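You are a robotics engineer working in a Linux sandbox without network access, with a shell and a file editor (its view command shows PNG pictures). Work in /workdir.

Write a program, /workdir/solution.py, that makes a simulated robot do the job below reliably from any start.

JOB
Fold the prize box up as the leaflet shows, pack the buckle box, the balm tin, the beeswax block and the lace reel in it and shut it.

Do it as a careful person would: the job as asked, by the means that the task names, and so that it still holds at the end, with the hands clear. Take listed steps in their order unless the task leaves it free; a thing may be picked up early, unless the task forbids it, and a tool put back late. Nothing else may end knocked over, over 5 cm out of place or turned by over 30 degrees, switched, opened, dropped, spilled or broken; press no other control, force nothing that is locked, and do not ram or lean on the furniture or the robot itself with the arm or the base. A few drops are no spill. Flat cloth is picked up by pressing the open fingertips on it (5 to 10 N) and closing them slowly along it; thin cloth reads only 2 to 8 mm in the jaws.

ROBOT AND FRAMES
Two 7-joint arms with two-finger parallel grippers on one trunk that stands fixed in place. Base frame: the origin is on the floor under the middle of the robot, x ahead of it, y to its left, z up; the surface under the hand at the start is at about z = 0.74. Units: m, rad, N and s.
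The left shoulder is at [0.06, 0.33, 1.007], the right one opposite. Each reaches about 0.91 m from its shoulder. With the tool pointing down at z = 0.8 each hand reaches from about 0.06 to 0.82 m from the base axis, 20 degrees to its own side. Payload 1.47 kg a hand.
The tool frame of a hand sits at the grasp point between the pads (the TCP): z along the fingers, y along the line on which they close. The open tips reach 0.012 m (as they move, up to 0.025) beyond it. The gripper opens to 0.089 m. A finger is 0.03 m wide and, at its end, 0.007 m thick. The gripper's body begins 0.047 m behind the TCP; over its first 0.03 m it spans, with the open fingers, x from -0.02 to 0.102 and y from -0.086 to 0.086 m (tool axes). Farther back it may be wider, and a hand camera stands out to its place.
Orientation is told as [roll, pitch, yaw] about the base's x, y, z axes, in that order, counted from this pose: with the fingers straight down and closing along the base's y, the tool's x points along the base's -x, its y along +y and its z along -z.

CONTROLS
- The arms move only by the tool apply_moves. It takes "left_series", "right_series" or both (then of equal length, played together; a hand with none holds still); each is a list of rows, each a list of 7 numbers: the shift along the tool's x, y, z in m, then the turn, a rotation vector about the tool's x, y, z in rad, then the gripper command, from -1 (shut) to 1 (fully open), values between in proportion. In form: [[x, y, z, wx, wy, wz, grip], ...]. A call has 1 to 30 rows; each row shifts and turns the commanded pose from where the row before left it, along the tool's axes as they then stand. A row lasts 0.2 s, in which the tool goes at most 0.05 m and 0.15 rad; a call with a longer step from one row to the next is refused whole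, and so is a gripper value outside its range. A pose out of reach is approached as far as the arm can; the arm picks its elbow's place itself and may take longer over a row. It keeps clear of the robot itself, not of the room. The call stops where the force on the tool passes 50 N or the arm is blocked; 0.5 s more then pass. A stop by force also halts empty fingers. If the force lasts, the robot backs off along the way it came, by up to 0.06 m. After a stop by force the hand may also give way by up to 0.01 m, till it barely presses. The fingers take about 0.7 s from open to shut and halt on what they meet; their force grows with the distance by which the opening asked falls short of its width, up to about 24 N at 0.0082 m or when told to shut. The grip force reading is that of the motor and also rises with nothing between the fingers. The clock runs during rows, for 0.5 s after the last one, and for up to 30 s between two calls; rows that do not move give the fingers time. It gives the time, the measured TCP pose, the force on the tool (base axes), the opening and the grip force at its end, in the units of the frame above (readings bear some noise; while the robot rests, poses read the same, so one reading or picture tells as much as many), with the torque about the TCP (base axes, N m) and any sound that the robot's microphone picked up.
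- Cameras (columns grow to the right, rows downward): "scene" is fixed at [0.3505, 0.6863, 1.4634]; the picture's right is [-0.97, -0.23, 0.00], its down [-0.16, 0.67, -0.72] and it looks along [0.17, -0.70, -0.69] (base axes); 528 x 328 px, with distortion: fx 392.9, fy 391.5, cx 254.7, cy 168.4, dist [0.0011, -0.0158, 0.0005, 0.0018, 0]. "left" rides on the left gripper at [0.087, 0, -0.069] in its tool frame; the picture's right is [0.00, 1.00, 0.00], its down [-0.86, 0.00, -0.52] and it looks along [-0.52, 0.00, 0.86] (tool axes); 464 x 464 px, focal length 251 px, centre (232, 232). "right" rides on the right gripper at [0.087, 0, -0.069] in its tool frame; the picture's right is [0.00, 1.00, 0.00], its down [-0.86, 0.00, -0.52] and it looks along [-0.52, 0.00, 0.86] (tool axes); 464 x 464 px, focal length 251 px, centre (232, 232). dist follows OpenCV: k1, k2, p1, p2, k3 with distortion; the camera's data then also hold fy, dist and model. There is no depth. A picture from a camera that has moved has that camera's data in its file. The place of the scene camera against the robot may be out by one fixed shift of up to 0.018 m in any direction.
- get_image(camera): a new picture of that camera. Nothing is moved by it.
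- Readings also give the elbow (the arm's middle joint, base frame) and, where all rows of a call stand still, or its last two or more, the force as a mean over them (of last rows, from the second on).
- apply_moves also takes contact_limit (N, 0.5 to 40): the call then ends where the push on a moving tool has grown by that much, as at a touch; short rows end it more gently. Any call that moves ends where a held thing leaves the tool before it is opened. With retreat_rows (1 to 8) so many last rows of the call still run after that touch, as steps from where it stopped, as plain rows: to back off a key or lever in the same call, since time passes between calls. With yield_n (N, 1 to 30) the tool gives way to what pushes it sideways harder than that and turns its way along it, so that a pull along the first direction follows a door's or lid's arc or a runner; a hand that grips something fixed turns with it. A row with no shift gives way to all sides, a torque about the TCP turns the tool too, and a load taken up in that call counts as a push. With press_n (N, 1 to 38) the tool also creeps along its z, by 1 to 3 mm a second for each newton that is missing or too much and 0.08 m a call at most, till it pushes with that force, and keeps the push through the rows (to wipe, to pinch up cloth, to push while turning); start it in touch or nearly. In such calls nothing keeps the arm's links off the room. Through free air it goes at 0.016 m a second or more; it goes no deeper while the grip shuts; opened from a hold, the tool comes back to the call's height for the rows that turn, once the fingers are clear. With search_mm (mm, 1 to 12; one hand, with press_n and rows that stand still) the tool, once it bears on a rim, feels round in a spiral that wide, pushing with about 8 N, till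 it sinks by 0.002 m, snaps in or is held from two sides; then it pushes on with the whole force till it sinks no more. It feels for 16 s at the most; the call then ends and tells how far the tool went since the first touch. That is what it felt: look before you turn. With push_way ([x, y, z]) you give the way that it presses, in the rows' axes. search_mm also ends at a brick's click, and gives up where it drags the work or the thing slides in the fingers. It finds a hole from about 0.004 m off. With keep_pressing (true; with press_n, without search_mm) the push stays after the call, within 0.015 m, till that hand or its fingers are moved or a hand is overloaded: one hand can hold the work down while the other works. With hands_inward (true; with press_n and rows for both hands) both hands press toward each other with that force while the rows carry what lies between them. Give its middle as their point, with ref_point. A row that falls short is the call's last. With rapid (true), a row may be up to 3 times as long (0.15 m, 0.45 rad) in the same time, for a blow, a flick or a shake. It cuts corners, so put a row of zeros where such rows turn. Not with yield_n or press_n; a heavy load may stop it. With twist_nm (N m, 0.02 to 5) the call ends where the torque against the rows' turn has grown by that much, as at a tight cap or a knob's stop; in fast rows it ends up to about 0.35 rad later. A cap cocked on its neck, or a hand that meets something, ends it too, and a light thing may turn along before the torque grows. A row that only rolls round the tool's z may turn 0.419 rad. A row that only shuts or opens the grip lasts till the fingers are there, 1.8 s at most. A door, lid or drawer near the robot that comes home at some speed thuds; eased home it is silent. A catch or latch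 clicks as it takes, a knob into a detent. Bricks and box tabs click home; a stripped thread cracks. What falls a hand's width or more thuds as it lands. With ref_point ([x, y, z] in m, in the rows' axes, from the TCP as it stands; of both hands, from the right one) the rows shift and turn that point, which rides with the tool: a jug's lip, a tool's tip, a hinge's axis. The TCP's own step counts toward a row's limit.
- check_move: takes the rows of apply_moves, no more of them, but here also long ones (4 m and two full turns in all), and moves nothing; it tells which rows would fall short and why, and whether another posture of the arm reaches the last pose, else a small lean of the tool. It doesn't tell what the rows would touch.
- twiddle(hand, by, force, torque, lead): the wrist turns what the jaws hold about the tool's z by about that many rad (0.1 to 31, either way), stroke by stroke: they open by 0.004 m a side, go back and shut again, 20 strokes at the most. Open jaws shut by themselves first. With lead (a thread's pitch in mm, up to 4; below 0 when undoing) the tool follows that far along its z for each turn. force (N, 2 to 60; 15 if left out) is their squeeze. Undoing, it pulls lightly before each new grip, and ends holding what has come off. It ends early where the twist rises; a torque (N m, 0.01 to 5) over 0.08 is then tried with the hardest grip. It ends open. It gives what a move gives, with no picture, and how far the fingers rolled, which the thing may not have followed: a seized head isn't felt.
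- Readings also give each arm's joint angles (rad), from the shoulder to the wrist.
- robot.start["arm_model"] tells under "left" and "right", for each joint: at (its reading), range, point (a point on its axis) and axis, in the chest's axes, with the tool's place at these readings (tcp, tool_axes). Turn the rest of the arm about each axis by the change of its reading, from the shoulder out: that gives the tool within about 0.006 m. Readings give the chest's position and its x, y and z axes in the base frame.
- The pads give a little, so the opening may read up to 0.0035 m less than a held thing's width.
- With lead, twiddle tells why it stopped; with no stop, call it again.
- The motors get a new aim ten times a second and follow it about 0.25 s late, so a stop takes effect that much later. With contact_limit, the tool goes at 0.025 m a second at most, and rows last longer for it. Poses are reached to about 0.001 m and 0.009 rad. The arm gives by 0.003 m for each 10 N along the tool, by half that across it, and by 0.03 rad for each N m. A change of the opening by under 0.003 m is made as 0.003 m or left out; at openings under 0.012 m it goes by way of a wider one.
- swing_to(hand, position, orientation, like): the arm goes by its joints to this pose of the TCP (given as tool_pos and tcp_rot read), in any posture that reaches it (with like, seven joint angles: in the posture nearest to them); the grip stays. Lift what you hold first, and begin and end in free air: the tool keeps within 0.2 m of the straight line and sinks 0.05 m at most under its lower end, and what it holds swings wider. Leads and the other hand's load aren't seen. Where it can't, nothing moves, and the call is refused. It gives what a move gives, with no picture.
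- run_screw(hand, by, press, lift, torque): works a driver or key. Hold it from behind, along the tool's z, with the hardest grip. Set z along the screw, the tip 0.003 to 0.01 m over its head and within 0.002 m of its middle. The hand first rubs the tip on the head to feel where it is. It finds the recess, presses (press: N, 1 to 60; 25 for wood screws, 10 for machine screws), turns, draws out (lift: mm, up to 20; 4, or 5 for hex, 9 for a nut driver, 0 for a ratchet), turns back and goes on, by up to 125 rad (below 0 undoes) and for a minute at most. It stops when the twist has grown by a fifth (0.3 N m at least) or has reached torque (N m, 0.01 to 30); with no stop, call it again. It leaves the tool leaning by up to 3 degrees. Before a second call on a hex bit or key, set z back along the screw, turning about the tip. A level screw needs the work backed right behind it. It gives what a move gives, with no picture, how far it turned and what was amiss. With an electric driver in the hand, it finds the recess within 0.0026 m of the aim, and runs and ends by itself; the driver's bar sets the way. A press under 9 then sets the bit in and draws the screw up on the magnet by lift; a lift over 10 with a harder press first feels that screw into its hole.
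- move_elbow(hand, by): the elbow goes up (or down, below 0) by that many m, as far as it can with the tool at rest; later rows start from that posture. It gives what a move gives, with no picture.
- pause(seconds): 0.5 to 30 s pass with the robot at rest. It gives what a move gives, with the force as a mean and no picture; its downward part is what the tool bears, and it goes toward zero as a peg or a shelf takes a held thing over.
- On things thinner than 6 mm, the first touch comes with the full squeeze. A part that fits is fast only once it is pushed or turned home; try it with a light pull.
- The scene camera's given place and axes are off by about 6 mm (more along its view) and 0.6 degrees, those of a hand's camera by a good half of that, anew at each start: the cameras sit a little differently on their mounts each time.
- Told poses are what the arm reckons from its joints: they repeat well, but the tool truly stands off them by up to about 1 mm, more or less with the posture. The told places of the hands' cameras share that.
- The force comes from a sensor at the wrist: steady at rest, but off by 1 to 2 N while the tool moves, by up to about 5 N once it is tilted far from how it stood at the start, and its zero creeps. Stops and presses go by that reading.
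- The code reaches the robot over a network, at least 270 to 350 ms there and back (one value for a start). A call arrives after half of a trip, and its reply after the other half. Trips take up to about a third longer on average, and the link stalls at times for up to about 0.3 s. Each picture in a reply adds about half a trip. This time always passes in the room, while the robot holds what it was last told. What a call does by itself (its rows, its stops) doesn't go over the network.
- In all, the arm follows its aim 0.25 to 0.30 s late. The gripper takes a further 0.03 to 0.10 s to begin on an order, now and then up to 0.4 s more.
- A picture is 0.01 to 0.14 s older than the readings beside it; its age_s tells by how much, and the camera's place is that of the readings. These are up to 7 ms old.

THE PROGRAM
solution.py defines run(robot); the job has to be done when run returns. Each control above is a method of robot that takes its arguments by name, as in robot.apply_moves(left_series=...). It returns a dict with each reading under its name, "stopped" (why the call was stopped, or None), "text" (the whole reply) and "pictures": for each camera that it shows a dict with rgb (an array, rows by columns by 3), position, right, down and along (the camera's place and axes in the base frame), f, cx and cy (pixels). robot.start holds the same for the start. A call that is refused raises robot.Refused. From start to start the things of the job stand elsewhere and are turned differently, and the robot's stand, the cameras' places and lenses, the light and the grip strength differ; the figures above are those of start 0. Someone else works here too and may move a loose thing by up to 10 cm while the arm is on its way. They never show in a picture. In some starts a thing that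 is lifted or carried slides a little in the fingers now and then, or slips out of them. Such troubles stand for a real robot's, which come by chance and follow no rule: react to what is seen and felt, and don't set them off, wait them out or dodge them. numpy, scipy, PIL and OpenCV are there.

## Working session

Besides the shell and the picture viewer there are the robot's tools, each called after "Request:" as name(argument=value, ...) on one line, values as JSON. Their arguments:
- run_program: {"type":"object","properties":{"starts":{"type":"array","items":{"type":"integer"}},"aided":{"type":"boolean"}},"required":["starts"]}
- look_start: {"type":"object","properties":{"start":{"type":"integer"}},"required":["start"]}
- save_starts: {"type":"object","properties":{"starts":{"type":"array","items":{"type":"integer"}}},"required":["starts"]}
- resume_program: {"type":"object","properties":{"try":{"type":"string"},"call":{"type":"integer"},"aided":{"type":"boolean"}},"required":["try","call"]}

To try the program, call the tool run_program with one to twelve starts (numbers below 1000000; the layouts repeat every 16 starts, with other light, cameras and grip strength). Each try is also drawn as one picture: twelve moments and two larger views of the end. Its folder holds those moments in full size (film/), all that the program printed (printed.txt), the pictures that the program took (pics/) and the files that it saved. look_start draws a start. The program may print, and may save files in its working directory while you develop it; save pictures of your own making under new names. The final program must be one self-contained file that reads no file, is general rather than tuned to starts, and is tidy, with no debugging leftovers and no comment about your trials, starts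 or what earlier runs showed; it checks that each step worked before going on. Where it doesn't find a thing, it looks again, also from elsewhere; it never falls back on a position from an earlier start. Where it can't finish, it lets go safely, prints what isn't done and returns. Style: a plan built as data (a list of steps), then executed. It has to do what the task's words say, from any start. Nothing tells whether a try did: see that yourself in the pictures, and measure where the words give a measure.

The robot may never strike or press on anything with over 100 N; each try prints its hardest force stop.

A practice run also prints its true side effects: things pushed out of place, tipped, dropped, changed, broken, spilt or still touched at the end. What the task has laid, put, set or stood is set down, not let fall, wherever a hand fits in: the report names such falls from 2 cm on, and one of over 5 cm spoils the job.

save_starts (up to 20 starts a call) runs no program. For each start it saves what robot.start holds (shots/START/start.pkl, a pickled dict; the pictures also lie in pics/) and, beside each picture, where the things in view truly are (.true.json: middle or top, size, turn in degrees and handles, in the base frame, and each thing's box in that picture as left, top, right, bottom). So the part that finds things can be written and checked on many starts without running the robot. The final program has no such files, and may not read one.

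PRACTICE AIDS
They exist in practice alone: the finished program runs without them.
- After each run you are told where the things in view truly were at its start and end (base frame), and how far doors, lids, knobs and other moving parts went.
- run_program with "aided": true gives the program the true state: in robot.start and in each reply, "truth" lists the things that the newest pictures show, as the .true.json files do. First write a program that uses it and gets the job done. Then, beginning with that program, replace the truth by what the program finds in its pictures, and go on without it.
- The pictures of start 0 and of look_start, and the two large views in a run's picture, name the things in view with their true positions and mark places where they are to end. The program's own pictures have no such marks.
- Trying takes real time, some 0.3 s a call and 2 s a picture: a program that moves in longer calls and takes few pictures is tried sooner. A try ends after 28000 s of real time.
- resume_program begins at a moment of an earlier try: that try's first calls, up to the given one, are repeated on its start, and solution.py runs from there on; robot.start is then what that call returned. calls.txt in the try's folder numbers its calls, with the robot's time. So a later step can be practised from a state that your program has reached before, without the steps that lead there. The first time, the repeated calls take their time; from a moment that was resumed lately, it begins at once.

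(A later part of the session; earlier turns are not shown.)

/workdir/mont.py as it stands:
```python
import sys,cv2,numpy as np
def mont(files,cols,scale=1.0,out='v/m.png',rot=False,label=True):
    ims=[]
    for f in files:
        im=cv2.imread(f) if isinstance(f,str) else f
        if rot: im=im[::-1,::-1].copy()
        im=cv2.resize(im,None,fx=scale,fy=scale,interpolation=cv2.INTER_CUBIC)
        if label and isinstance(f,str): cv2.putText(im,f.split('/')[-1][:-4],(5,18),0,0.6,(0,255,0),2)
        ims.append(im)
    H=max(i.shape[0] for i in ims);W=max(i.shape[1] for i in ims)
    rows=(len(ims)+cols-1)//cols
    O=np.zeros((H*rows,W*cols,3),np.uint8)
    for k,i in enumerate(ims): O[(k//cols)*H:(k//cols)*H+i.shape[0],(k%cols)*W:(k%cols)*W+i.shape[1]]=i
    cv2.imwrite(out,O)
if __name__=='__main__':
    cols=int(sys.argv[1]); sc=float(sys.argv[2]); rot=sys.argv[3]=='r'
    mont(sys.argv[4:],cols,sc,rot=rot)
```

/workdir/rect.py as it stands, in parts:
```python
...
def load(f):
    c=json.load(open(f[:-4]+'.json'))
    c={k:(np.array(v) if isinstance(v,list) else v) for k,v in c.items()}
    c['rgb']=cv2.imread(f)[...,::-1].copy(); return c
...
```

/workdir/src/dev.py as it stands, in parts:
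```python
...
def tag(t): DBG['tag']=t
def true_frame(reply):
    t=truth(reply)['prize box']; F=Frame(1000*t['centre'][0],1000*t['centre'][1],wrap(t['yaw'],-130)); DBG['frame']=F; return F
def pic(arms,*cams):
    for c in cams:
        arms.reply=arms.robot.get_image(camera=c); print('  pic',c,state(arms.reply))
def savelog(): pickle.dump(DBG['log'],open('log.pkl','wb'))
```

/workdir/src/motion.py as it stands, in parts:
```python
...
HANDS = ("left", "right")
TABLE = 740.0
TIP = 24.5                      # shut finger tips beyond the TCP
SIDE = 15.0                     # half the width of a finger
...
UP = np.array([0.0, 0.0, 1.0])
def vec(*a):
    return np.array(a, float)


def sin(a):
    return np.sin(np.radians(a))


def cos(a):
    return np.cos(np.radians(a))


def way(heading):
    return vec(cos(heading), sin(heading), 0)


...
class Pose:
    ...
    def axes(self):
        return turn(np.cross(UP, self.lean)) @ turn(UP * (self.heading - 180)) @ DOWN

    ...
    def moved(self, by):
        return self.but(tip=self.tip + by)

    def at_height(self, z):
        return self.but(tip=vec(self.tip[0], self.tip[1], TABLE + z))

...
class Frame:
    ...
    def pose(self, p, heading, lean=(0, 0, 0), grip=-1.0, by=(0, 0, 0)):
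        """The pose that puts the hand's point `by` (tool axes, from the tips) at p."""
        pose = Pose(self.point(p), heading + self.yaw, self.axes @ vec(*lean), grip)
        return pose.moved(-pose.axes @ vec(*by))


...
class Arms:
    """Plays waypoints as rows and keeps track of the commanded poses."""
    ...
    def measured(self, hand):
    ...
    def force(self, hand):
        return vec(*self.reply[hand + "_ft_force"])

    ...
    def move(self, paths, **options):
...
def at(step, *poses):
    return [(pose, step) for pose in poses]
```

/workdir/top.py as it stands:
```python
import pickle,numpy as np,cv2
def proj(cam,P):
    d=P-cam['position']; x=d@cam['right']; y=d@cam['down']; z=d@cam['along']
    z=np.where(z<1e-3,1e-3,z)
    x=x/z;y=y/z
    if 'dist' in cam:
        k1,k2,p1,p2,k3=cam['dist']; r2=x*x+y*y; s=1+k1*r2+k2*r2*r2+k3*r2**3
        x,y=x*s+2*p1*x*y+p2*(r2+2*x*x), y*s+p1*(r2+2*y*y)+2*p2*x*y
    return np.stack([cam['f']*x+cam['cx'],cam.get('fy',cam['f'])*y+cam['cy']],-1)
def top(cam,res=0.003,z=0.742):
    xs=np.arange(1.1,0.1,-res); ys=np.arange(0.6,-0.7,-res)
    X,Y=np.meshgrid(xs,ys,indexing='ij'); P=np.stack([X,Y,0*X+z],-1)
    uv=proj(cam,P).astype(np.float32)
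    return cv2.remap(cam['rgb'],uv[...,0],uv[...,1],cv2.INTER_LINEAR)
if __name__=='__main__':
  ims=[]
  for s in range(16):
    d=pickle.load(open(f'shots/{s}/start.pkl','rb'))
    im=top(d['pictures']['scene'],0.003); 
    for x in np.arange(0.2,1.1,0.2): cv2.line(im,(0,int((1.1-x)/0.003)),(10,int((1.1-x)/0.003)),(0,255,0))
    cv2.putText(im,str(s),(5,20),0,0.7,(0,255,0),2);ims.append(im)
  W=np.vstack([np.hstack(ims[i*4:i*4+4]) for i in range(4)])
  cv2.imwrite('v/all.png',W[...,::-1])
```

View /workdir/v/m.png

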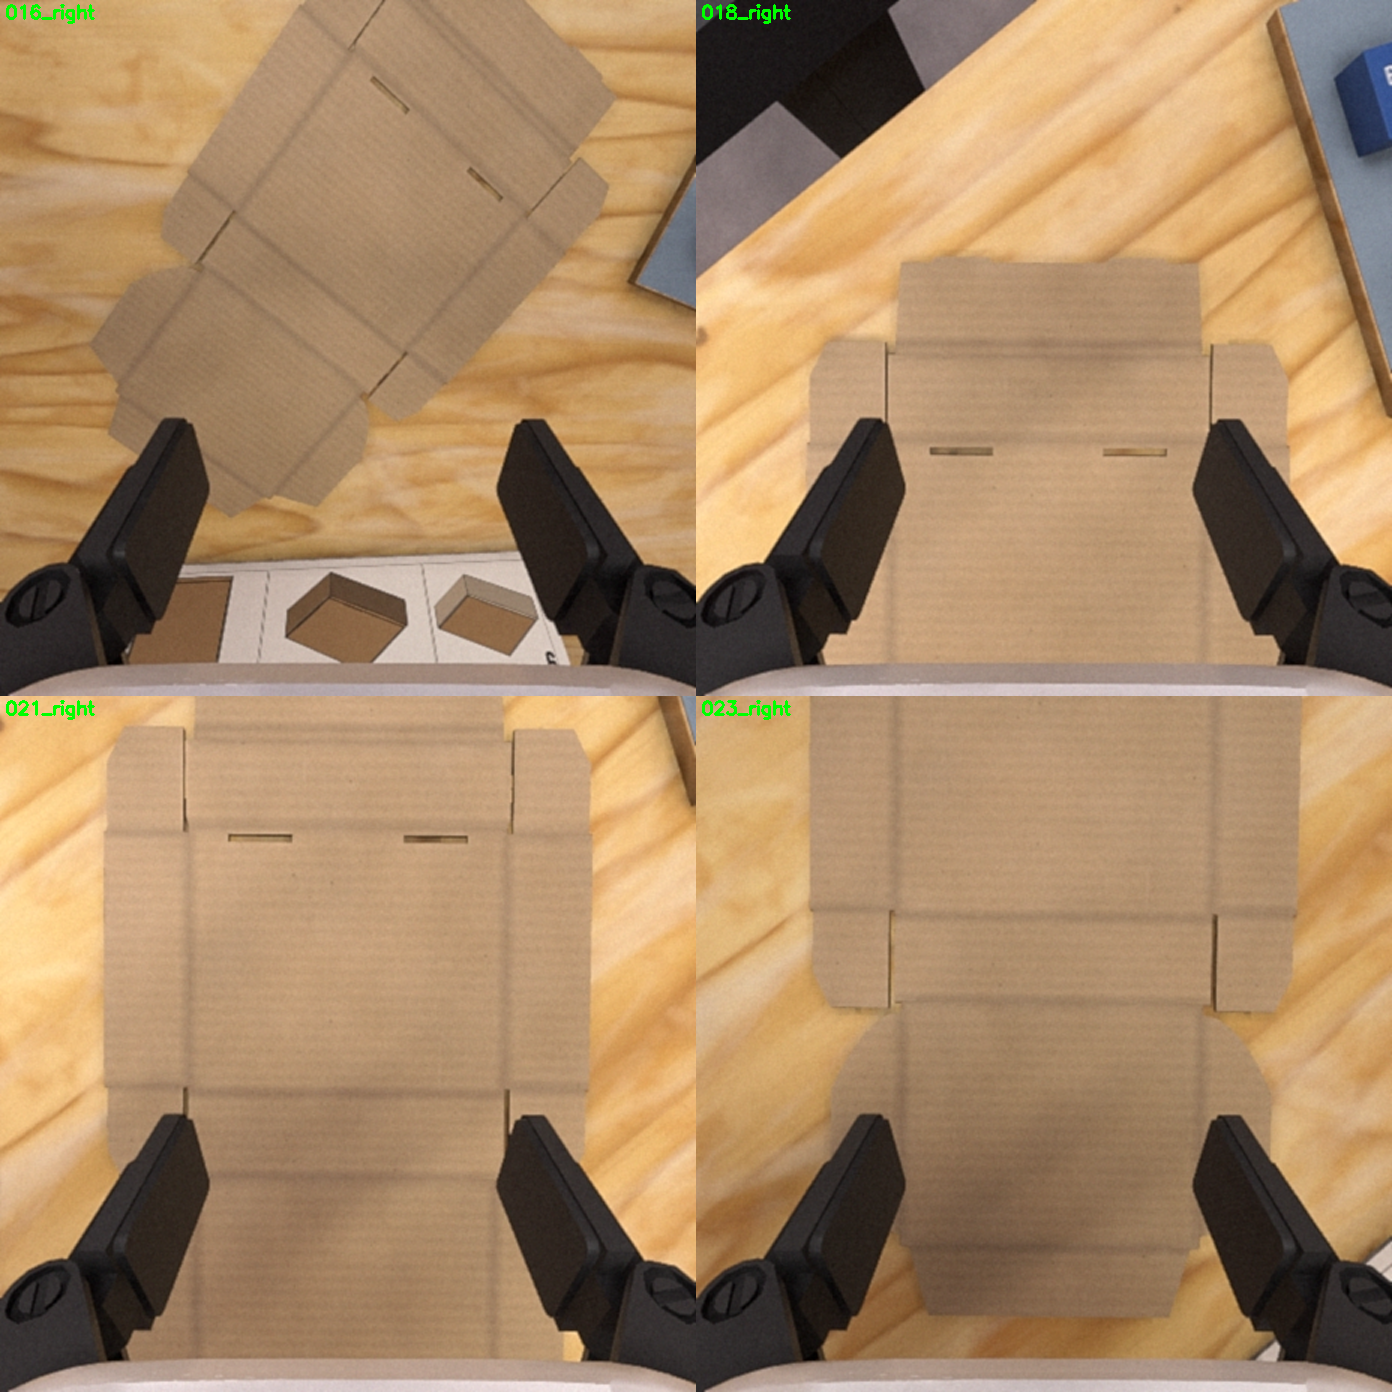

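View /workdir/runs/012_start11/film.png

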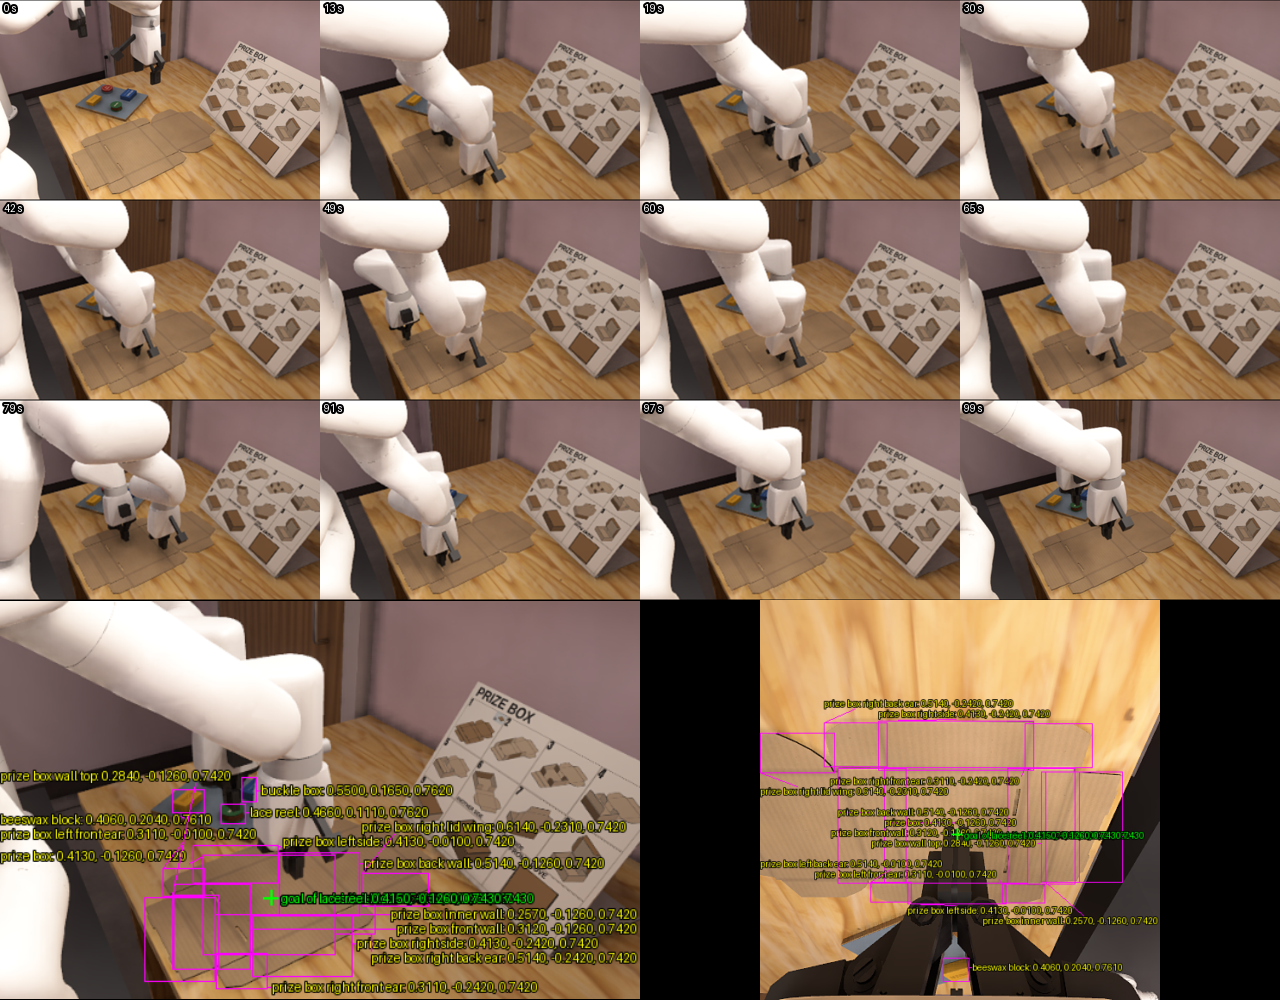

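```bash
cd /workdir && tail -45 runs/008_start11/solution.py; cat runs/008_start11/printed.txt | cut -c1-220; python3 mont.py 2 1.4 r runs/002_start0/pics/008_right.png runs/002_start0/pics/011_right.png
```

```text
        n=len(next(iter(rows.values()))); notes=''
        for i in range(0,n,30):
            s.last=s.r.apply_moves(**{h+'_series':rows[h][i:i+30] for h in rows},**kw)
            s.log.append({k:v for k,v in s.last.items() if k!='pictures'})
            notes+=' | '.join(l for l in s.last['text'].split('\n') if not l.startswith(('left_','right_','clock','chest','left joints','right joints')))
            if s.last['stopped']: break
        o=f"{tag} t={s.last['clock']}"
        for h in W:
            p,R,g=cur[h]; s.g[h]=g
            e=np.array(s.last[h+'_tool_pos'])-p; er=np.degrees(Rot.from_matrix(R.T@rpy2R(s.last[h+'_tcp_rot'])).magnitude())
            o+=f" {h[0].upper()} tip{s.tip(h)} e{np.linalg.norm(e)*1000:.1f}/{er:.1f} F{np.round(s.B.T@s.last[h+'_ft_force'],1)} w{s.last[h+'_width']*1000:.0f}"
            if s.last['stopped'] or np.linalg.norm(e)>0.012 or er>4 or 'press_n' in kw: s.sync(h)
            else: s.p[h],s.R[h]=p,R
        notes=notes.replace('the force on the tool changed by as much as was asked; the commanded pose now lies on the row\'s line, as far along as the tool got','touch')
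        if not q: print(o,s.angles(),notes[:300])
        return s.last
    def pic(s,c): 
        s.last=s.r.get_image(camera=c); print('   pic',c,s.angles()); return s.last['pictures'][c]
    def save(s): pickle.dump(s.log,open('log.pkl','wb'))
def TR(cam,tilt=0,to=0):
    """tool rotation in box axes: camera side at heading cam (deg), hand leaning by tilt toward heading `to`"""
    return rv(D(tilt)*A(-np.sin(D(to)),np.cos(D(to)),0))@Rz(cam-180)@R0
def run(robot):
    b=Bot(robot); b.tframe(); P=b.P
    RL=TR(-90,40,180)
    b.go(left=[P((-35,0,150),RL),P((-35,0,12),RL)],right=[P((160,0,150),TR(-90))])
    b.go(left=[P((-35,0,0),RL)],v=0.002,contact_limit=3)
    b.go(left=[(None,None)]*3,press_n=28,push_way=list(b.R['left'].T@A(0,0,-1)),keep_pressing=True)
    RR=TR(-90,3,0); g=1; pt=(0,-44.4,0)
    Q=lambda x,z,g=1:P((x,0,z),RR,g,(0,-22.2*(g+1),0))
    b.go(right=[Q(146,30),Q(146,6)],q=True)
    b.go(right=[Q(146,-4)],v=0.002,contact_limit=2)
    b.go(right=[Q(146,-0.5),Q(135,-0.5),Q(135,-0.5)],v=0.002)
    r=43.5
    for a in(10,20,30,40,50):
        b.go(right=[Q(91.5+r*np.cos(D(a)),0+47*np.sin(D(a)))],v=0.003,tag=str(a))
    b.go(right=[Q(140,37)],v=0.01,tag='rel')
    if b.T('prize box right side')['now']<10: return
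    b.go(right=[Q(146,15,-0.2),Q(146,15,-0.2)],v=0.01)
    for x,z in ((110,17),(100,20),(93,20),(85,20),(78,20),(70,20),(62,20)):
        b.go(right=[Q(x,z,-0.2)],v=0.01,tag='push')
        b.go(right=[Q(x+22,z,-0.2)],v=0.02,tag='   rel')
    for i in range(3):
        b.last=robot.pause(seconds=3); print(b.angles())
    b.pic('scene')
 t=3.1 L tip[-35.4   0.1  11.7] e0.5/0.1 F[-0.1 -0.2 -0.1] w0 R tip[160.3   0.2 149.6] e0.5/0.2 F[0.  0.3 0.1] w0 box[0. 0. 1.] -90/0  
 t=5.0 L tip[-34.6   0.3   6. ] e6.1/0.1 F[ 0.1 -0.2  0.8] w0 box[0. 0. 1.] -90/0  stopped in row 5 (left hand): touch
 t=6.6 L tip[-34.3   0.2   5.3] e0.9/0.8 F[-7.3 -5.9 29.2] w0 box[0. 0. 1.] -90/0  
 t=10.3 R tip[102.2  -0.4   3.2] e4.9/0.4 F[-0.1  0.3  0.2] w89 box[ 1. -0.  1.] -90/0  stopped in row 4 (right hand): touch
 t=12.8 R tip[96.2  1.4  3. ] e5.8/0.5 F[11.8  1.9  2.2] w89 box[ 1. -0.  1.] -90/0  
10 t=14.3 R tip[95.6  1.5  9.6] e5.8/0.3 F[10.5  2.4 -0.8] w89 box[ 1. -0.  1.] -90/0  RS=8 
20 t=15.8 R tip[93.8  1.2 17.3] e6.0/0.4 F[11.8  3.  -0.7] w89 box[ 1. -0.  1.] -90/0  RS=17 
30 t=17.3 R tip[90.2  1.4 25.6] e5.5/0.5 F[11.6  2.4  1.4] w89 box[ 1. -0.  1.] -90/0  RS=28 
40 t=18.8 R tip[85.4  1.3 33.3] e5.0/0.7 F[10.4  0.9  3.2] w89 box[ 1. -0.  1.] -90/0  RS=39 
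50 t=20.3 R tip[79.   1.2 39.6] e4.1/0.7 F[8.1 0.6 3.7] w89 box[ 1. -0.  1.] -90/0  RS=49 
rel t=21.8 R tip[95.7  0.3 39.3] e0.3/0.2 F[-0.2 -0.2  0.1] w89 box[ 1. -0.  1.] -90/0  RS=20 
 t=23.7 R tip[128.6   0.3  16. ] e0.4/0.1 F[-0.1 -0.1  0.2] w35 box[1. 1. 1.] -90/0  RS=17 
push t=25.5 R tip[91.8  0.5 18.1] e0.7/0.2 F[-0.1 -0.3  0.2] w35 box[-4.  2.  1.] -90/0  RS=17 
   rel t=26.9 R tip[113.9   0.1  18.2] e0.5/0.1 F[-0.  -0.1  0.3] w35 box[-4.  3.  1.] -90/0  RS=16 
push t=28.6 R tip[81.9  0.6 21.1] e0.7/0.1 F[-0.1 -0.1  0.3] w35 box[-4.  3.  1.] -90/0  RS=16 
   rel t=29.9 R tip[104.1   0.7  21.1] e0.7/0.1 F[-0.1  0.   0.3] w35 box[-4.  3.  1.] -90/0  RS=16 
push t=31.4 R tip[74.7  0.6 20.9] e0.9/0.1 F[-0.4 -0.3  0.2] w35 box[-4.  3.  1.] -90/0  RS=16 
   rel t=32.7 R tip[96.9 -0.3 21.2] e0.6/0.1 F[0.1 0.1 0.1] w35 box[-4.  3.  1.] -90/0  RS=16 
push t=34.2 R tip[66.8  0.3 21.2] e0.6/0.1 F[-0.  -0.1  0.2] w35 box[-4.  3.  1.] -90/0  RS=16 
   rel t=35.5 R tip[89.3 -0.1 20.7] e0.3/0.1 F[0.  0.  0.2] w35 box[-4.  3.  1.] -90/0  RS=16 
push t=37.0 R tip[59.8  0.5 21.2] e0.8/0.1 F[0.2 0.1 0.3] w35 box[-3.  3.  1.] -90/0  RS=16 
   rel t=38.3 R tip[82.4  0.5 21.3] e0.6/0.1 F[-0.3 -0.1  0. ] w35 box[-3.  3.  1.] -90/0  RS=16 
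push t=39.9 R tip[52.   0.7 21.6] e1.0/0.1 F[-0.3  0.   0. ] w35 box[-3.  3.  1.] -90/0  RS=16 
   rel t=41.2 R tip[74.4  0.1 21.7] e0.7/0.1 F[-0.2 -0.1  0.1] w35 box[-3.  3.  1.] -90/0  RS=16 
push t=42.7 R tip[43.6  0.7 21.9] e1.4/0.1 F[-0.1  0.2  0. ] w35 box[-3.  3.  1.] -90/0  RS=16 
   rel t=44.0 R tip[66.   0.1 21.9] e1.0/0.1 F[-0.1 -0.1  0.1] w35 box[-3.  3.  1.] -90/0  RS=16 
box[-3.  3.  1.] -90/0  RS=16
box[-3.  3.  1.] -90/0  RS=16
box[-3.  3.  1.] -90/0  RS=16
   pic scene box[-3.  3.  1.] -90/0  RS=16
```

View /workdir/v/m.png

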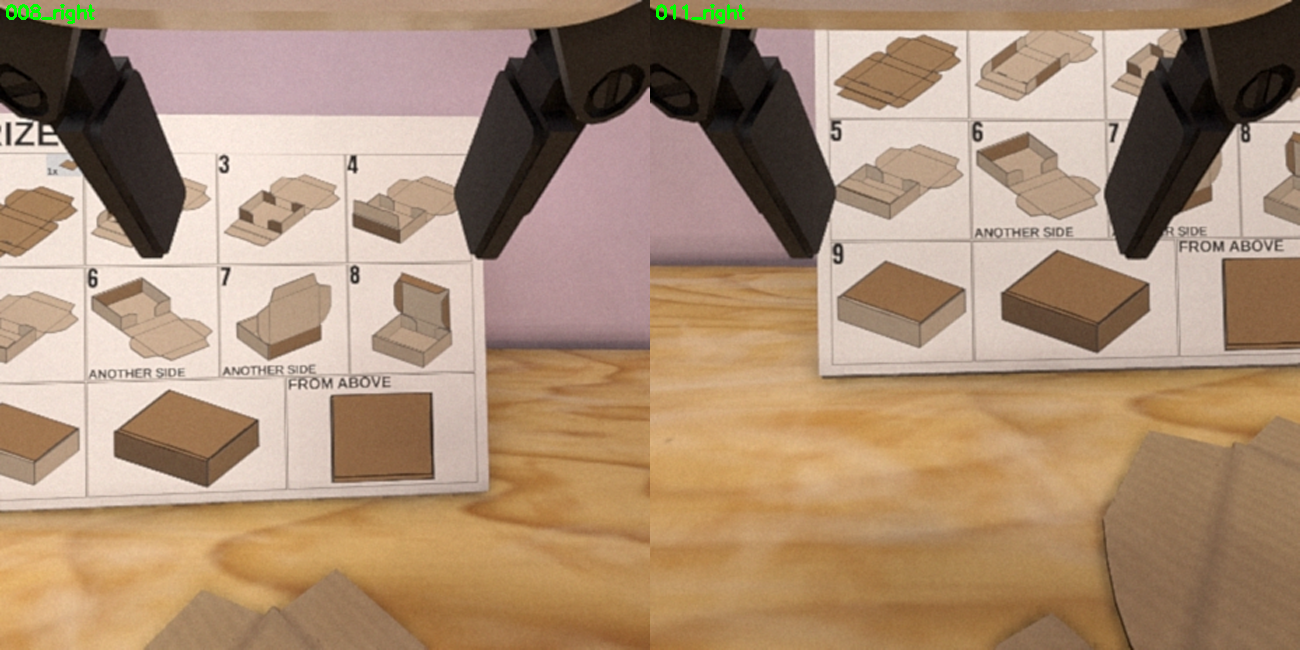

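```bash
cd /workdir && python3 - <<'E'
import json,glob,pickle,numpy as np
for s in range(16):
    T={}
    for f in glob.glob(f'shots/{s}/pics/*.true.json'):
        for t in json.load(open(f))['things']: T[t['name']]=t
    print(s,[(k,T[k].get('centre'),T[k].get('size'),T[k].get('yaw')) for k in T if not k.startswith('prize box') and k not in ('buckle box','balm tin','beeswax block','lace reel','small prize board')])
d=pickle.load(open('shots/11/start.pkl','rb')); print(d.keys()); print(d['arm_model'])
E
python3 top.py
```

```text
0 []
1 []
2 []
3 []
4 []
5 []
6 []
7 []
8 []
9 []
10 []
11 []
12 []
13 []
14 []
15 []
dict_keys(['stopped', 'text', 'clock', 'left_tool_pos', 'left_tcp_rot', 'left_ft_force', 'left_moment', 'left_width', 'left_grasp_force', 'left_joint angles', 'left_elbow', 'right_tool_pos', 'right_tcp_rot', 'right_ft_force', 'right_moment', 'right_width', 'right_grasp_force', 'right_joint angles', 'right_elbow', 'chest position', 'chest axes', 'pictures', 'arm_model'])
{'left': {'at': [1.42489, -0.75957, -0.81542, 2.1876, -0.52744, 1.53519, -2.35148], 'range': [[-3.05433, 3.05433], [-2.02458, 2.05949], [-3.05433, 3.05433], [-0.05236, 3.15905], [-3.05433, 3.05433], [-1.65806, 3.10669], [-3.05433, 3.05433]], 'point': [[0.06, 0.33, 0.0], [0.06, 0.33, 0.0], [0.0307, 0.5296, 0.2125], [0.0723, 0.5093, 0.2373], [0.3428, 0.2923, 0.2925], [0.3428, 0.2923, 0.2925], [0.3965, 0.2384, 0.1956]], 'axis': [[0.0, 0.0, -1.0], [0.9894, 0.1454, 0.0], [0.1001, -0.6813, -0.7252], [0.6015, 0.622, -0.5013], [-0.7045, 0.7089, 0.0343], [0.7094, 0.7048, 0.002], [-0.0023, -0.0006, 1.0]], 'slides': [False, False, False, False, False, False, False], 'tcp': [0.3969, 0.2385, 0.0458], 'tool_axes': [[-1.0, -0.0015, -0.0023], [-0.0015, 1.0, 0.0006], [0.0023, 0.0006, -1.0]]}, 'right': {'at':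 [0.39776, 0.00401, 0.08639, 1.94098, -0.00087, 1.1952, -2.65534], 'range': [[-3.05433, 3.05433], [-2.02458, 2.05949], [-3.05433, 3.05433], [-0.05236, 3.15905], [-3.05433, 3.05433], [-1.65806, 3.10669], [-3.05433, 3.05433]], 'point': [[0.06, -0.33, 0.0], [0.06, -0.33, 0.0], [0.0611, -0.3295, 0.293], [0.1076, -0.3051, 0.2928], [0.4148, -0.1435, 0.2397], [0.4148, -0.1435, 0.2397], [0.4822, -0.1081, 0.1428]], 'axis': [[0.0, 0.0, 1.0], [-0.3874, 0.9219, 0.0], [0.0037, 0.0016, 1.0], [-0.4654, 0.8851, 0.0004], [0.8238, 0.4333, -0.3655], [-0.4657, 0.8849, -0.0005], [0.0015, 0.0003, -1.0]], 'slides': [False, False, False, False, False, False, False], 'tcp': [0.4824, -0.1081, -0.007], 'tool_axes': [[-1.0, 0.0018, -0.0015], [0.0018, 1.0, 0.0003], [0.0015, 0.0003, -1.0]]}}
```

View /workdir/v/all.png

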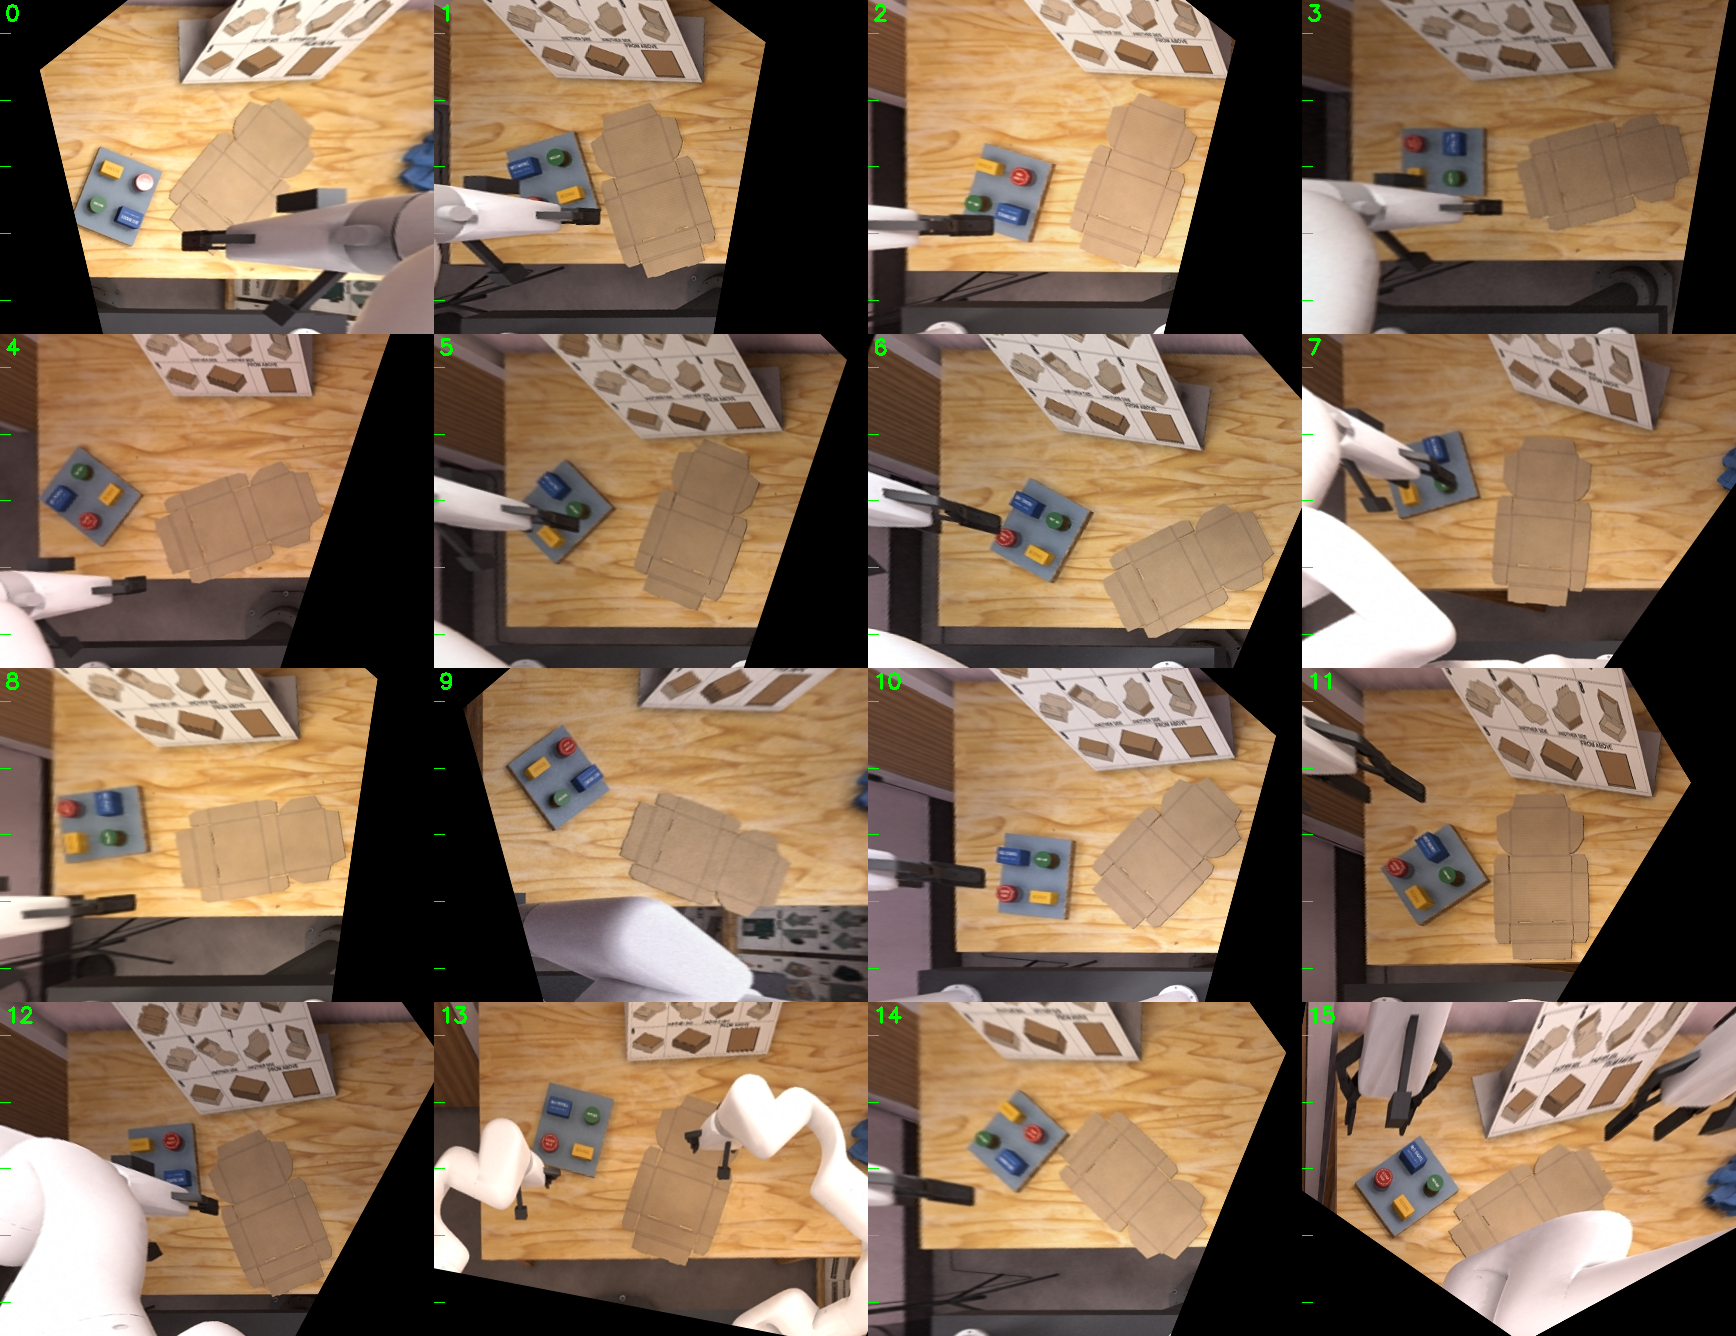

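```bash
cd /workdir && cat > src/fold0.py <<'E'

SG={'right':1,'left':-1}; OTHER={'right':'left','left':'right'}
ACROSS={'right':90,'left':450}      # jaws close along the box's x
ALONG={'right':0,'left':540}        # jaws close along the box's y
def grip_for(w): return w/44.35-1
def tip_at(g): return np.interp(g,[-1,-.5,0,.5,1],[24.5,25,23.3,19.3,12.1])-TIP
def pad_pose(F,p,heading,out,w,lean=0,finger=1):
    """pad tip of the finger on side `out` (finger=1) or the opposite one (-1) at p"""
    s=finger*np.sign(way(heading-90)@way(out)); g=grip_for(w)
    return F.pose(p,heading,way(out)*lean,g,by=(0,s*w/2,tip_at(g)))
def on_flap(hinge,out,a,r,off=0):
    u=way(out); return vec(*hinge,1.5)+r*(cos(a)*u+sin(a)*UP)+(1.5+off)*(sin(a)*u-cos(a)*UP)
def lowest(pose):
    return SIDE*abs(pose.axes[2,0])+6.5*abs(pose.axes[2,1])
def travel(arms,hand,goal,z=85):
    now=arms.pose[hand]; z=max(z,goal.tip[2]-TABLE)
    first=now.at_height(max(z,now.tip[2]-TABLE))
    return at(40,first)+at(48,goal.at_height(z))
def hold_path(arms,F,hand,spot,lean,sink=8):
    p=F.pose((*spot,3),ALONG[hand],(*lean,0)); p=p.moved(UP*lowest(p))
    return travel(arms,hand,p)+at(30,p.moved(UP*6))+at(5,p.moved(-UP*sink))
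def catch_edge(arms,F,hand,heading,hinge,out,L,push,w,lean):
    u=way(out); P=lambda r,z=-1:pad_pose(F,vec(*hinge,z)+u*r,heading,out,w,lean)
    r=L-2
    for i in range(5):
        tag('edge'); arms.move({hand:at(3,P(r))})
        f=arms.force(hand)@F.axes@u
        if f>push-1.5: break
        r-=min(4,(push-f)/2)
    m=arms.measured(hand); edge=r+(m.tip-arms.pose[hand].tip)@F.axes@u
    print('   edge at',round(edge-L,1),'preload',round(edge-r,1))
    return vec(*hinge)+u[:2]*(edge-L),edge-r
def fold(arms,F,hand,heading,hinge,out,L,push,top,r2,hold=None,w=64,lean=3.5):
    u=way(out); P=lambda p,w=w,ln=lean:pad_pose(F,p,heading,out,w,ln)
    start=P(vec(*hinge,-1)+u*(L+7))
    paths={hand:travel(arms,hand,start)+at(30,start.moved(UP*7))+at(3,start)}
    if hold: paths[OTHER[hand]]=hold_path(arms,F,OTHER[hand],*hold)
    tag('approach'); arms.move(paths)
    hinge,pre=catch_edge(arms,F,hand,heading,hinge,out,L,push,w,lean)
    G=lambda a:P(on_flap(hinge,out,a,L-np.interp(a,[0,45,80],[pre,pre,3])))
    for aa in ((5,10,15,20),(30,40,50),(60,70,80)):
        tag(f'fold{aa[-1]}'); arms.move({hand:at(4,*[G(a) for a in aa])})
    H=lambda a,r=r2:P(on_flap(hinge,out,a,r),32,lean)
    tag('slide'); arms.move({hand:at(5,H(86))})
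    tag('over'); arms.move({hand:at(6,*[H(a) for a in np.linspace(95,top,5)])})
    tag('away'); arms.move({hand:at(10,H((top+100)/2,(r2+L)/2),H(100,L+3),H(95,L+15))})
def ear(arms,F,hand,end,top=130,z=14):
    sg=SG[hand]; o=vec(sg*93,end*73.2,0)
    def G(a,off=0):
        d=vec(-sg*sin(a),end*cos(a),0); n=vec(sg*cos(a),end*sin(a),0)
        corner=vec(SIDE*np.clip(n[0]*3,-1,1),13*np.clip(n[1]*3,-1,1),0); sup=SIDE*abs(n[0])+13*abs(n[1])
        p=o+36*d+corner; p=p+n*(sup+1.5+off-(p-o)@n)
        return F.pose(p+UP*z,ALONG[hand])
    tag('ear0'); arms.move({hand:travel(arms,hand,G(0,20),70)+at(25,G(0,20))})
    for aa in ((0,15,30,45),(60,75,90),(105,120,top)):
        tag(f'ear{aa[-1]}'); arms.move({hand:at(12,*[G(a) for a in aa])})
    tag('back'); arms.move({hand:at(20,*[G(a) for a in (110,90,70,55)])+at(30,G(55).at_height(70))})
E
cat > e6.py <<'E'
def run(robot):
    arms=Arms(robot); F=true_frame(robot.start)
    tag('turn'); arms.move({'right':at(45,F.pose((170,0,200),90)),'left':at(45,F.pose((-170,0,200),540))})
    fold(arms,F,'right',90,(91.5,0),0,49,11,135,36,((-55,0),(-15,0)))
    tag('apart'); arms.move({h:travel(arms,h,F.pose((SG[h]*130,0,90),hd)) for h,hd in(('right',0),('left',450))})
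    fold(arms,F,'left',450,(-91.5,0),180,49,11,135,36,((55,0),(15,0)))
    ear(arms,F,'left',-1); ear(arms,F,'left',1)
    tag('apart'); arms.move({h:travel(arms,h,F.pose((SG[h]*130,0,90),ALONG[h])) for h in HANDS})
    tag('hold'); arms.move({'left':hold_path(arms,F,'left',(-55,0),(-15,0),5)})
    ear(arms,F,'right',1); ear(arms,F,'right',-1)
    tag('apart'); arms.move({h:travel(arms,h,F.pose((SG[h]*130,0,130),ALONG[h])) for h in HANDS})
    pic(arms,'left','right'); savelog()
E
cat src/motion.py src/dev.py src/fold0.py e6.py > solution.py && python3 -c "import solution"
```

```text
(no output)
```

Request:
run_program(starts=[11], aided=true)

```text
start 11: the program ran to its end; ended at 103 s after 49 calls; force stops 0; side effects: none; picture: runs/013_start11/film.png
truly, at the start (base frame, m): prize box middle [0.411, -0.125, 0.741], turned -90.0 degrees; buckle box middle [0.55, 0.165, 0.762], turned -147.0 degrees; prize box inside top [0.412, -0.125, 0.743], turned -90.0 degrees; balm tin middle [0.491, 0.258, 0.762], turned -147.0 degrees; beeswax block middle [0.406, 0.204, 0.761], turned -147.0 degrees; lace reel middle [0.466, 0.111, 0.762], turned -147.0 degrees; prize box back wall middle [0.512, -0.124, 0.741], turned to -0.0 degrees (shut 90.0, open 0.0); prize box left back ear middle [0.511, -0.008, 0.741], turned to 0.0 degrees (shut 90.0, open 0.0); prize box left side middle [0.41, -0.009, 0.741], turned to 0.0 degrees (shut 90.0, open 0.0); prize box lid middle [0.608, -0.124, 0.741], turned to 0.0 degrees (shut 90.0, open 0.0); prize box right back ear middle [0.512, -0.24, 0.741], turned to 0.0 degrees (shut 90.0, open 0.0); prize box right side middle [0.411, -0.241, 0.741], turned to 0.0 degrees (shut 90.0, open 0.0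); prize box left lid wing middle [0.611, -0.018, 0.741], turned to 0.0 degrees (shut 90.0, open 0.0); prize box front wall middle [0.309, -0.125, 0.741], turned to -0.0 degrees (shut 90.0, open 0.0); prize box right lid wing middle [0.611, -0.23, 0.741], turned to 0.0 degrees (shut 90.0, open 0.0); small prize board middle [0.481, 0.18, 0.746], turned -147.0 degrees
truly, at the end (base frame, m): prize box middle [0.414, -0.125, 0.742], turned -90.0 degrees; buckle box middle [0.55, 0.165, 0.762], turned -147.0 degrees; prize box inside top [0.415, -0.125, 0.743], turned -90.0 degrees; balm tin middle [0.491, 0.258, 0.762], turned -147.0 degrees; beeswax block middle [0.406, 0.204, 0.761], turned -147.0 degrees; lace reel middle [0.466, 0.111, 0.762], turned -147.0 degrees; prize box right side middle [0.414, -0.226, 0.764], turned to 66.0 degrees (shut 90.0, open 0.0); prize box left side middle [0.413, -0.009, 0.745], turned to 8.3 degrees (shut 90.0, open 0.0); prize box right front ear middle [0.326, -0.204, 0.774], turned to 58.5 degrees (shut 90.0, open 0.0); prize box right back ear middle [0.5, -0.204, 0.774], turned to 63.1 degrees (shut 90.0, open 0.0); prize box left front ear middle [0.311, -0.009, 0.745], turned to -0.0 degrees (shut 90.0, open 0.0); prize box left back ear middle [0.514, -0.009, 0.745], turned to -0.0 degrees (shut 90.0, open 0.0); prize box front wall middle [0.312, -0.125, 0.742], turned to 0.5 degrees (shut 90.0, open 0.0); prize box back wall middle [0.515, -0.124, 0.741], turned to -0.0 degrees (shut 90.0, open 0.0); prize box wall top middle [0.285, -0.125, 0.742], turned to -0.0 degrees (shut 90.0, open 0.0); small prize board middle [0.481, 0.18, 0.746], turned -147.0 degrees
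truly, parts that move: prize box back wall turns from 90 (shut) to 0 (open) degrees: -0 at the start, -0 to 0.4 on the way, -0 at the end; prize box left back ear turns from 90 (shut) to 0 (open) degrees: 0 at the start, 0 to 0 on the way, -0 at the end; prize box left side turns from 90 (shut) to 0 (open) degrees: 0 at the start, 0 to 8.9 on the way, 8.3 at the end; prize box lid turns from 90 (shut) to 0 (open) degrees: 0 at the start, 0 to 0 on the way, -0 at the end; prize box right back ear turns from 90 (shut) to 0 (open) degrees: 0 at the start, 0 to 124.8 on the way, 63.1 at the end; prize box right side turns from 90 (shut) to 0 (open) degrees: 0 at the start, 0 to 130.5 on the way, 66 at the end; prize box left lid wing turns from 90 (shut) to 0 (open) degrees: 0 at the start, 0 to 0.2 on the way, 0.2 at the end; prize box front wall turns from 90 (shut) to 0 (open) degrees: -0 at the start, -0 to 0.5 on the way, 0.5 at the end
32 rF(5.7,-3.0,17.5) box(1,2,1) 0/0 RS=67 LS=8 
over t=50.0 L(-51.0,1.0,28.1) e1.6/0.3 w32 rF(5.4,-2.8,17.2) box(0,2,1) 0/0 RS=67 LS=8 
away t=52.1 L(-72.7,0.4,65.6) e0.7/0.3 w32 rF(5.0,-2.8,16.8) box(0,2,1) 0/0 RS=67 LS=8 
ear0 t=56.2 L(-129.0,-108.9,13.0) e1.2/0.2 rF(4.5,-2.5,17.0) box(0,2,1) 0/0 RS=67 LS=8 
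ear45 t=58.3 L(-83.0,-112.0,13.0) e1.4/0.1 rF(4.4,-2.3,16.3) box(0,2,1) 0/0 RS=67 LS=8 
ear90 t=60.0 L(-56.4,-86.5,12.5) e2.0/0.2 rF(4.6,-2.8,16.7) box(0,2,1) 0/0 RS=67 LS=8 
ear130 t=61.7 L(-49.2,-63.7,13.6) e0.7/0.2 rF(4.2,-2.3,16.5) box(0,2,1) 0/0 RS=67 LS=8 
back t=64.0 L(-79.6,-107.2,68.8) e1.5/0.2 rF(4.4,-2.4,16.2) box(0,3,1) 0/0 RS=67 LS=8 
ear0 t=66.7 L(-128.7,110.4,13.7) e1.5/0.2 rF(3.9,-2.4,16.9) box(0,3,1) 0/0 RS=67 LS=8 
ear45 t=68.8 L(-82.9,114.1,13.3) e1.8/0.2 rF(3.8,-2.1,16.5) box(0,3,1) 0/0 RS=67 LS=8 
ear90 t=70.5 L(-56.5,88.8,13.2) e1.5/0.2 rF(3.6,-2.1,16.4) box(0,3,1) 0/0 RS=67 LS=8 
ear130 t=72.2 L(-48.5,65.1,13.8) e1.3/0.2 rF(3.7,-2.3,16.3) box(0,3,1) 0/0 RS=67 LS=8 
back t=74.5 L(-79.1,108.3,69.3) e0.8/0.2 rF(3.8,-2.3,16.1) box(0,3,1) 0/0 RS=67 LS=8 
apart t=76.4 L(-129.2,1.0,89.2) e1.5/0.2 R(129.9,0.1,90.8) e0.8/0.5 box(-1,2,2) 0/0 RS=67 LS=8 
hold t=79.1 L(-53.8,2.1,6.2) e4.9/0.3 lF(-2.7,-2.4,9.3) box(0,2,1) 0/0 RS=67 LS=8 
ear0 t=81.4 lF(-2.3,-2.1,8.8) R(129.2,109.5,14.2) e0.5/0.4 box(0,2,1) 0/0 RS=67 LS=8 
ear45 t=83.5 lF(-2.2,-2.2,9.1) R(83.1,113.1,14.6) e0.9/0.3 rF(0.7,0.5,0.3) box(0,3,1) 0/0 RS=89 LS=8 RBE=40 
ear90 t=85.2 lF(-2.1,-2.0,8.6) R(56.6,86.9,14.5) e1.0/0.2 box(0,3,1) 0/0 RS=78 LS=8 RBE=98 
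ear130 t=86.9 lF(-2.3,-2.1,9.4) R(49.5,63.9,14.5) e0.6/0.3 rF(-0.7,0.4,0.5) box(0,3,1) 0/0 RS=69 LS=8 RBE=125 
back t=89.3 lF(-2.4,-2.0,8.4) R(79.5,106.8,70.4) e1.3/0.3 box(0,3,1) 0/0 RS=64 LS=8 RBE=63 
ear0 t=92.0 lF(-1.7,-1.2,8.6) R(129.3,-110.3,13.7) e1.2/0.3 box(0,3,1) 0/0 RS=62 LS=8 RFE=1 RBE=63 
ear45 t=94.1 lF(-1.9,-1.0,8.7) R(82.4,-113.3,14.2) e1.3/0.3 rF(0.2,-1.0,0.3) box(0,3,1) 0/0 RS=84 LS=8 RFE=38 RBE=63 
ear90 t=95.8 lF(-2.0,-1.1,8.7) R(56.4,-87.5,14.3) e0.7/0.3 box(0,3,1) 0/0 RS=82 LS=8 RFE=86 RBE=63 
ear130 t=97.5 lF(-1.9,-0.9,9.0) R(49.4,-64.4,14.4) e0.4/0.3 box(0,3,1) 0/0 RS=72 LS=8 RFE=116 RBE=63 
back t=99.8 lF(-1.8,-1.0,8.4) R(78.6,-108.2,69.9) e0.8/0.3 box(0,3,1) 0/0 RS=66 LS=8 RFE=58 RBE=63 
apart t=101.9 L(-129.0,0.9,129.8) e1.4/0.3 R(130.4,-0.1,130.2) e0.5/0.3 box(0,3,2) 0/0 RS=66 LS=8 RFE=58 RBE=63 
  pic left box(0,3,2) 0/0 RS=66 LS=8 RFE=58 RBE=63
  pic right box(0,3,2) 0/0 RS=66 LS=8 RFE=58 RBE=63
```

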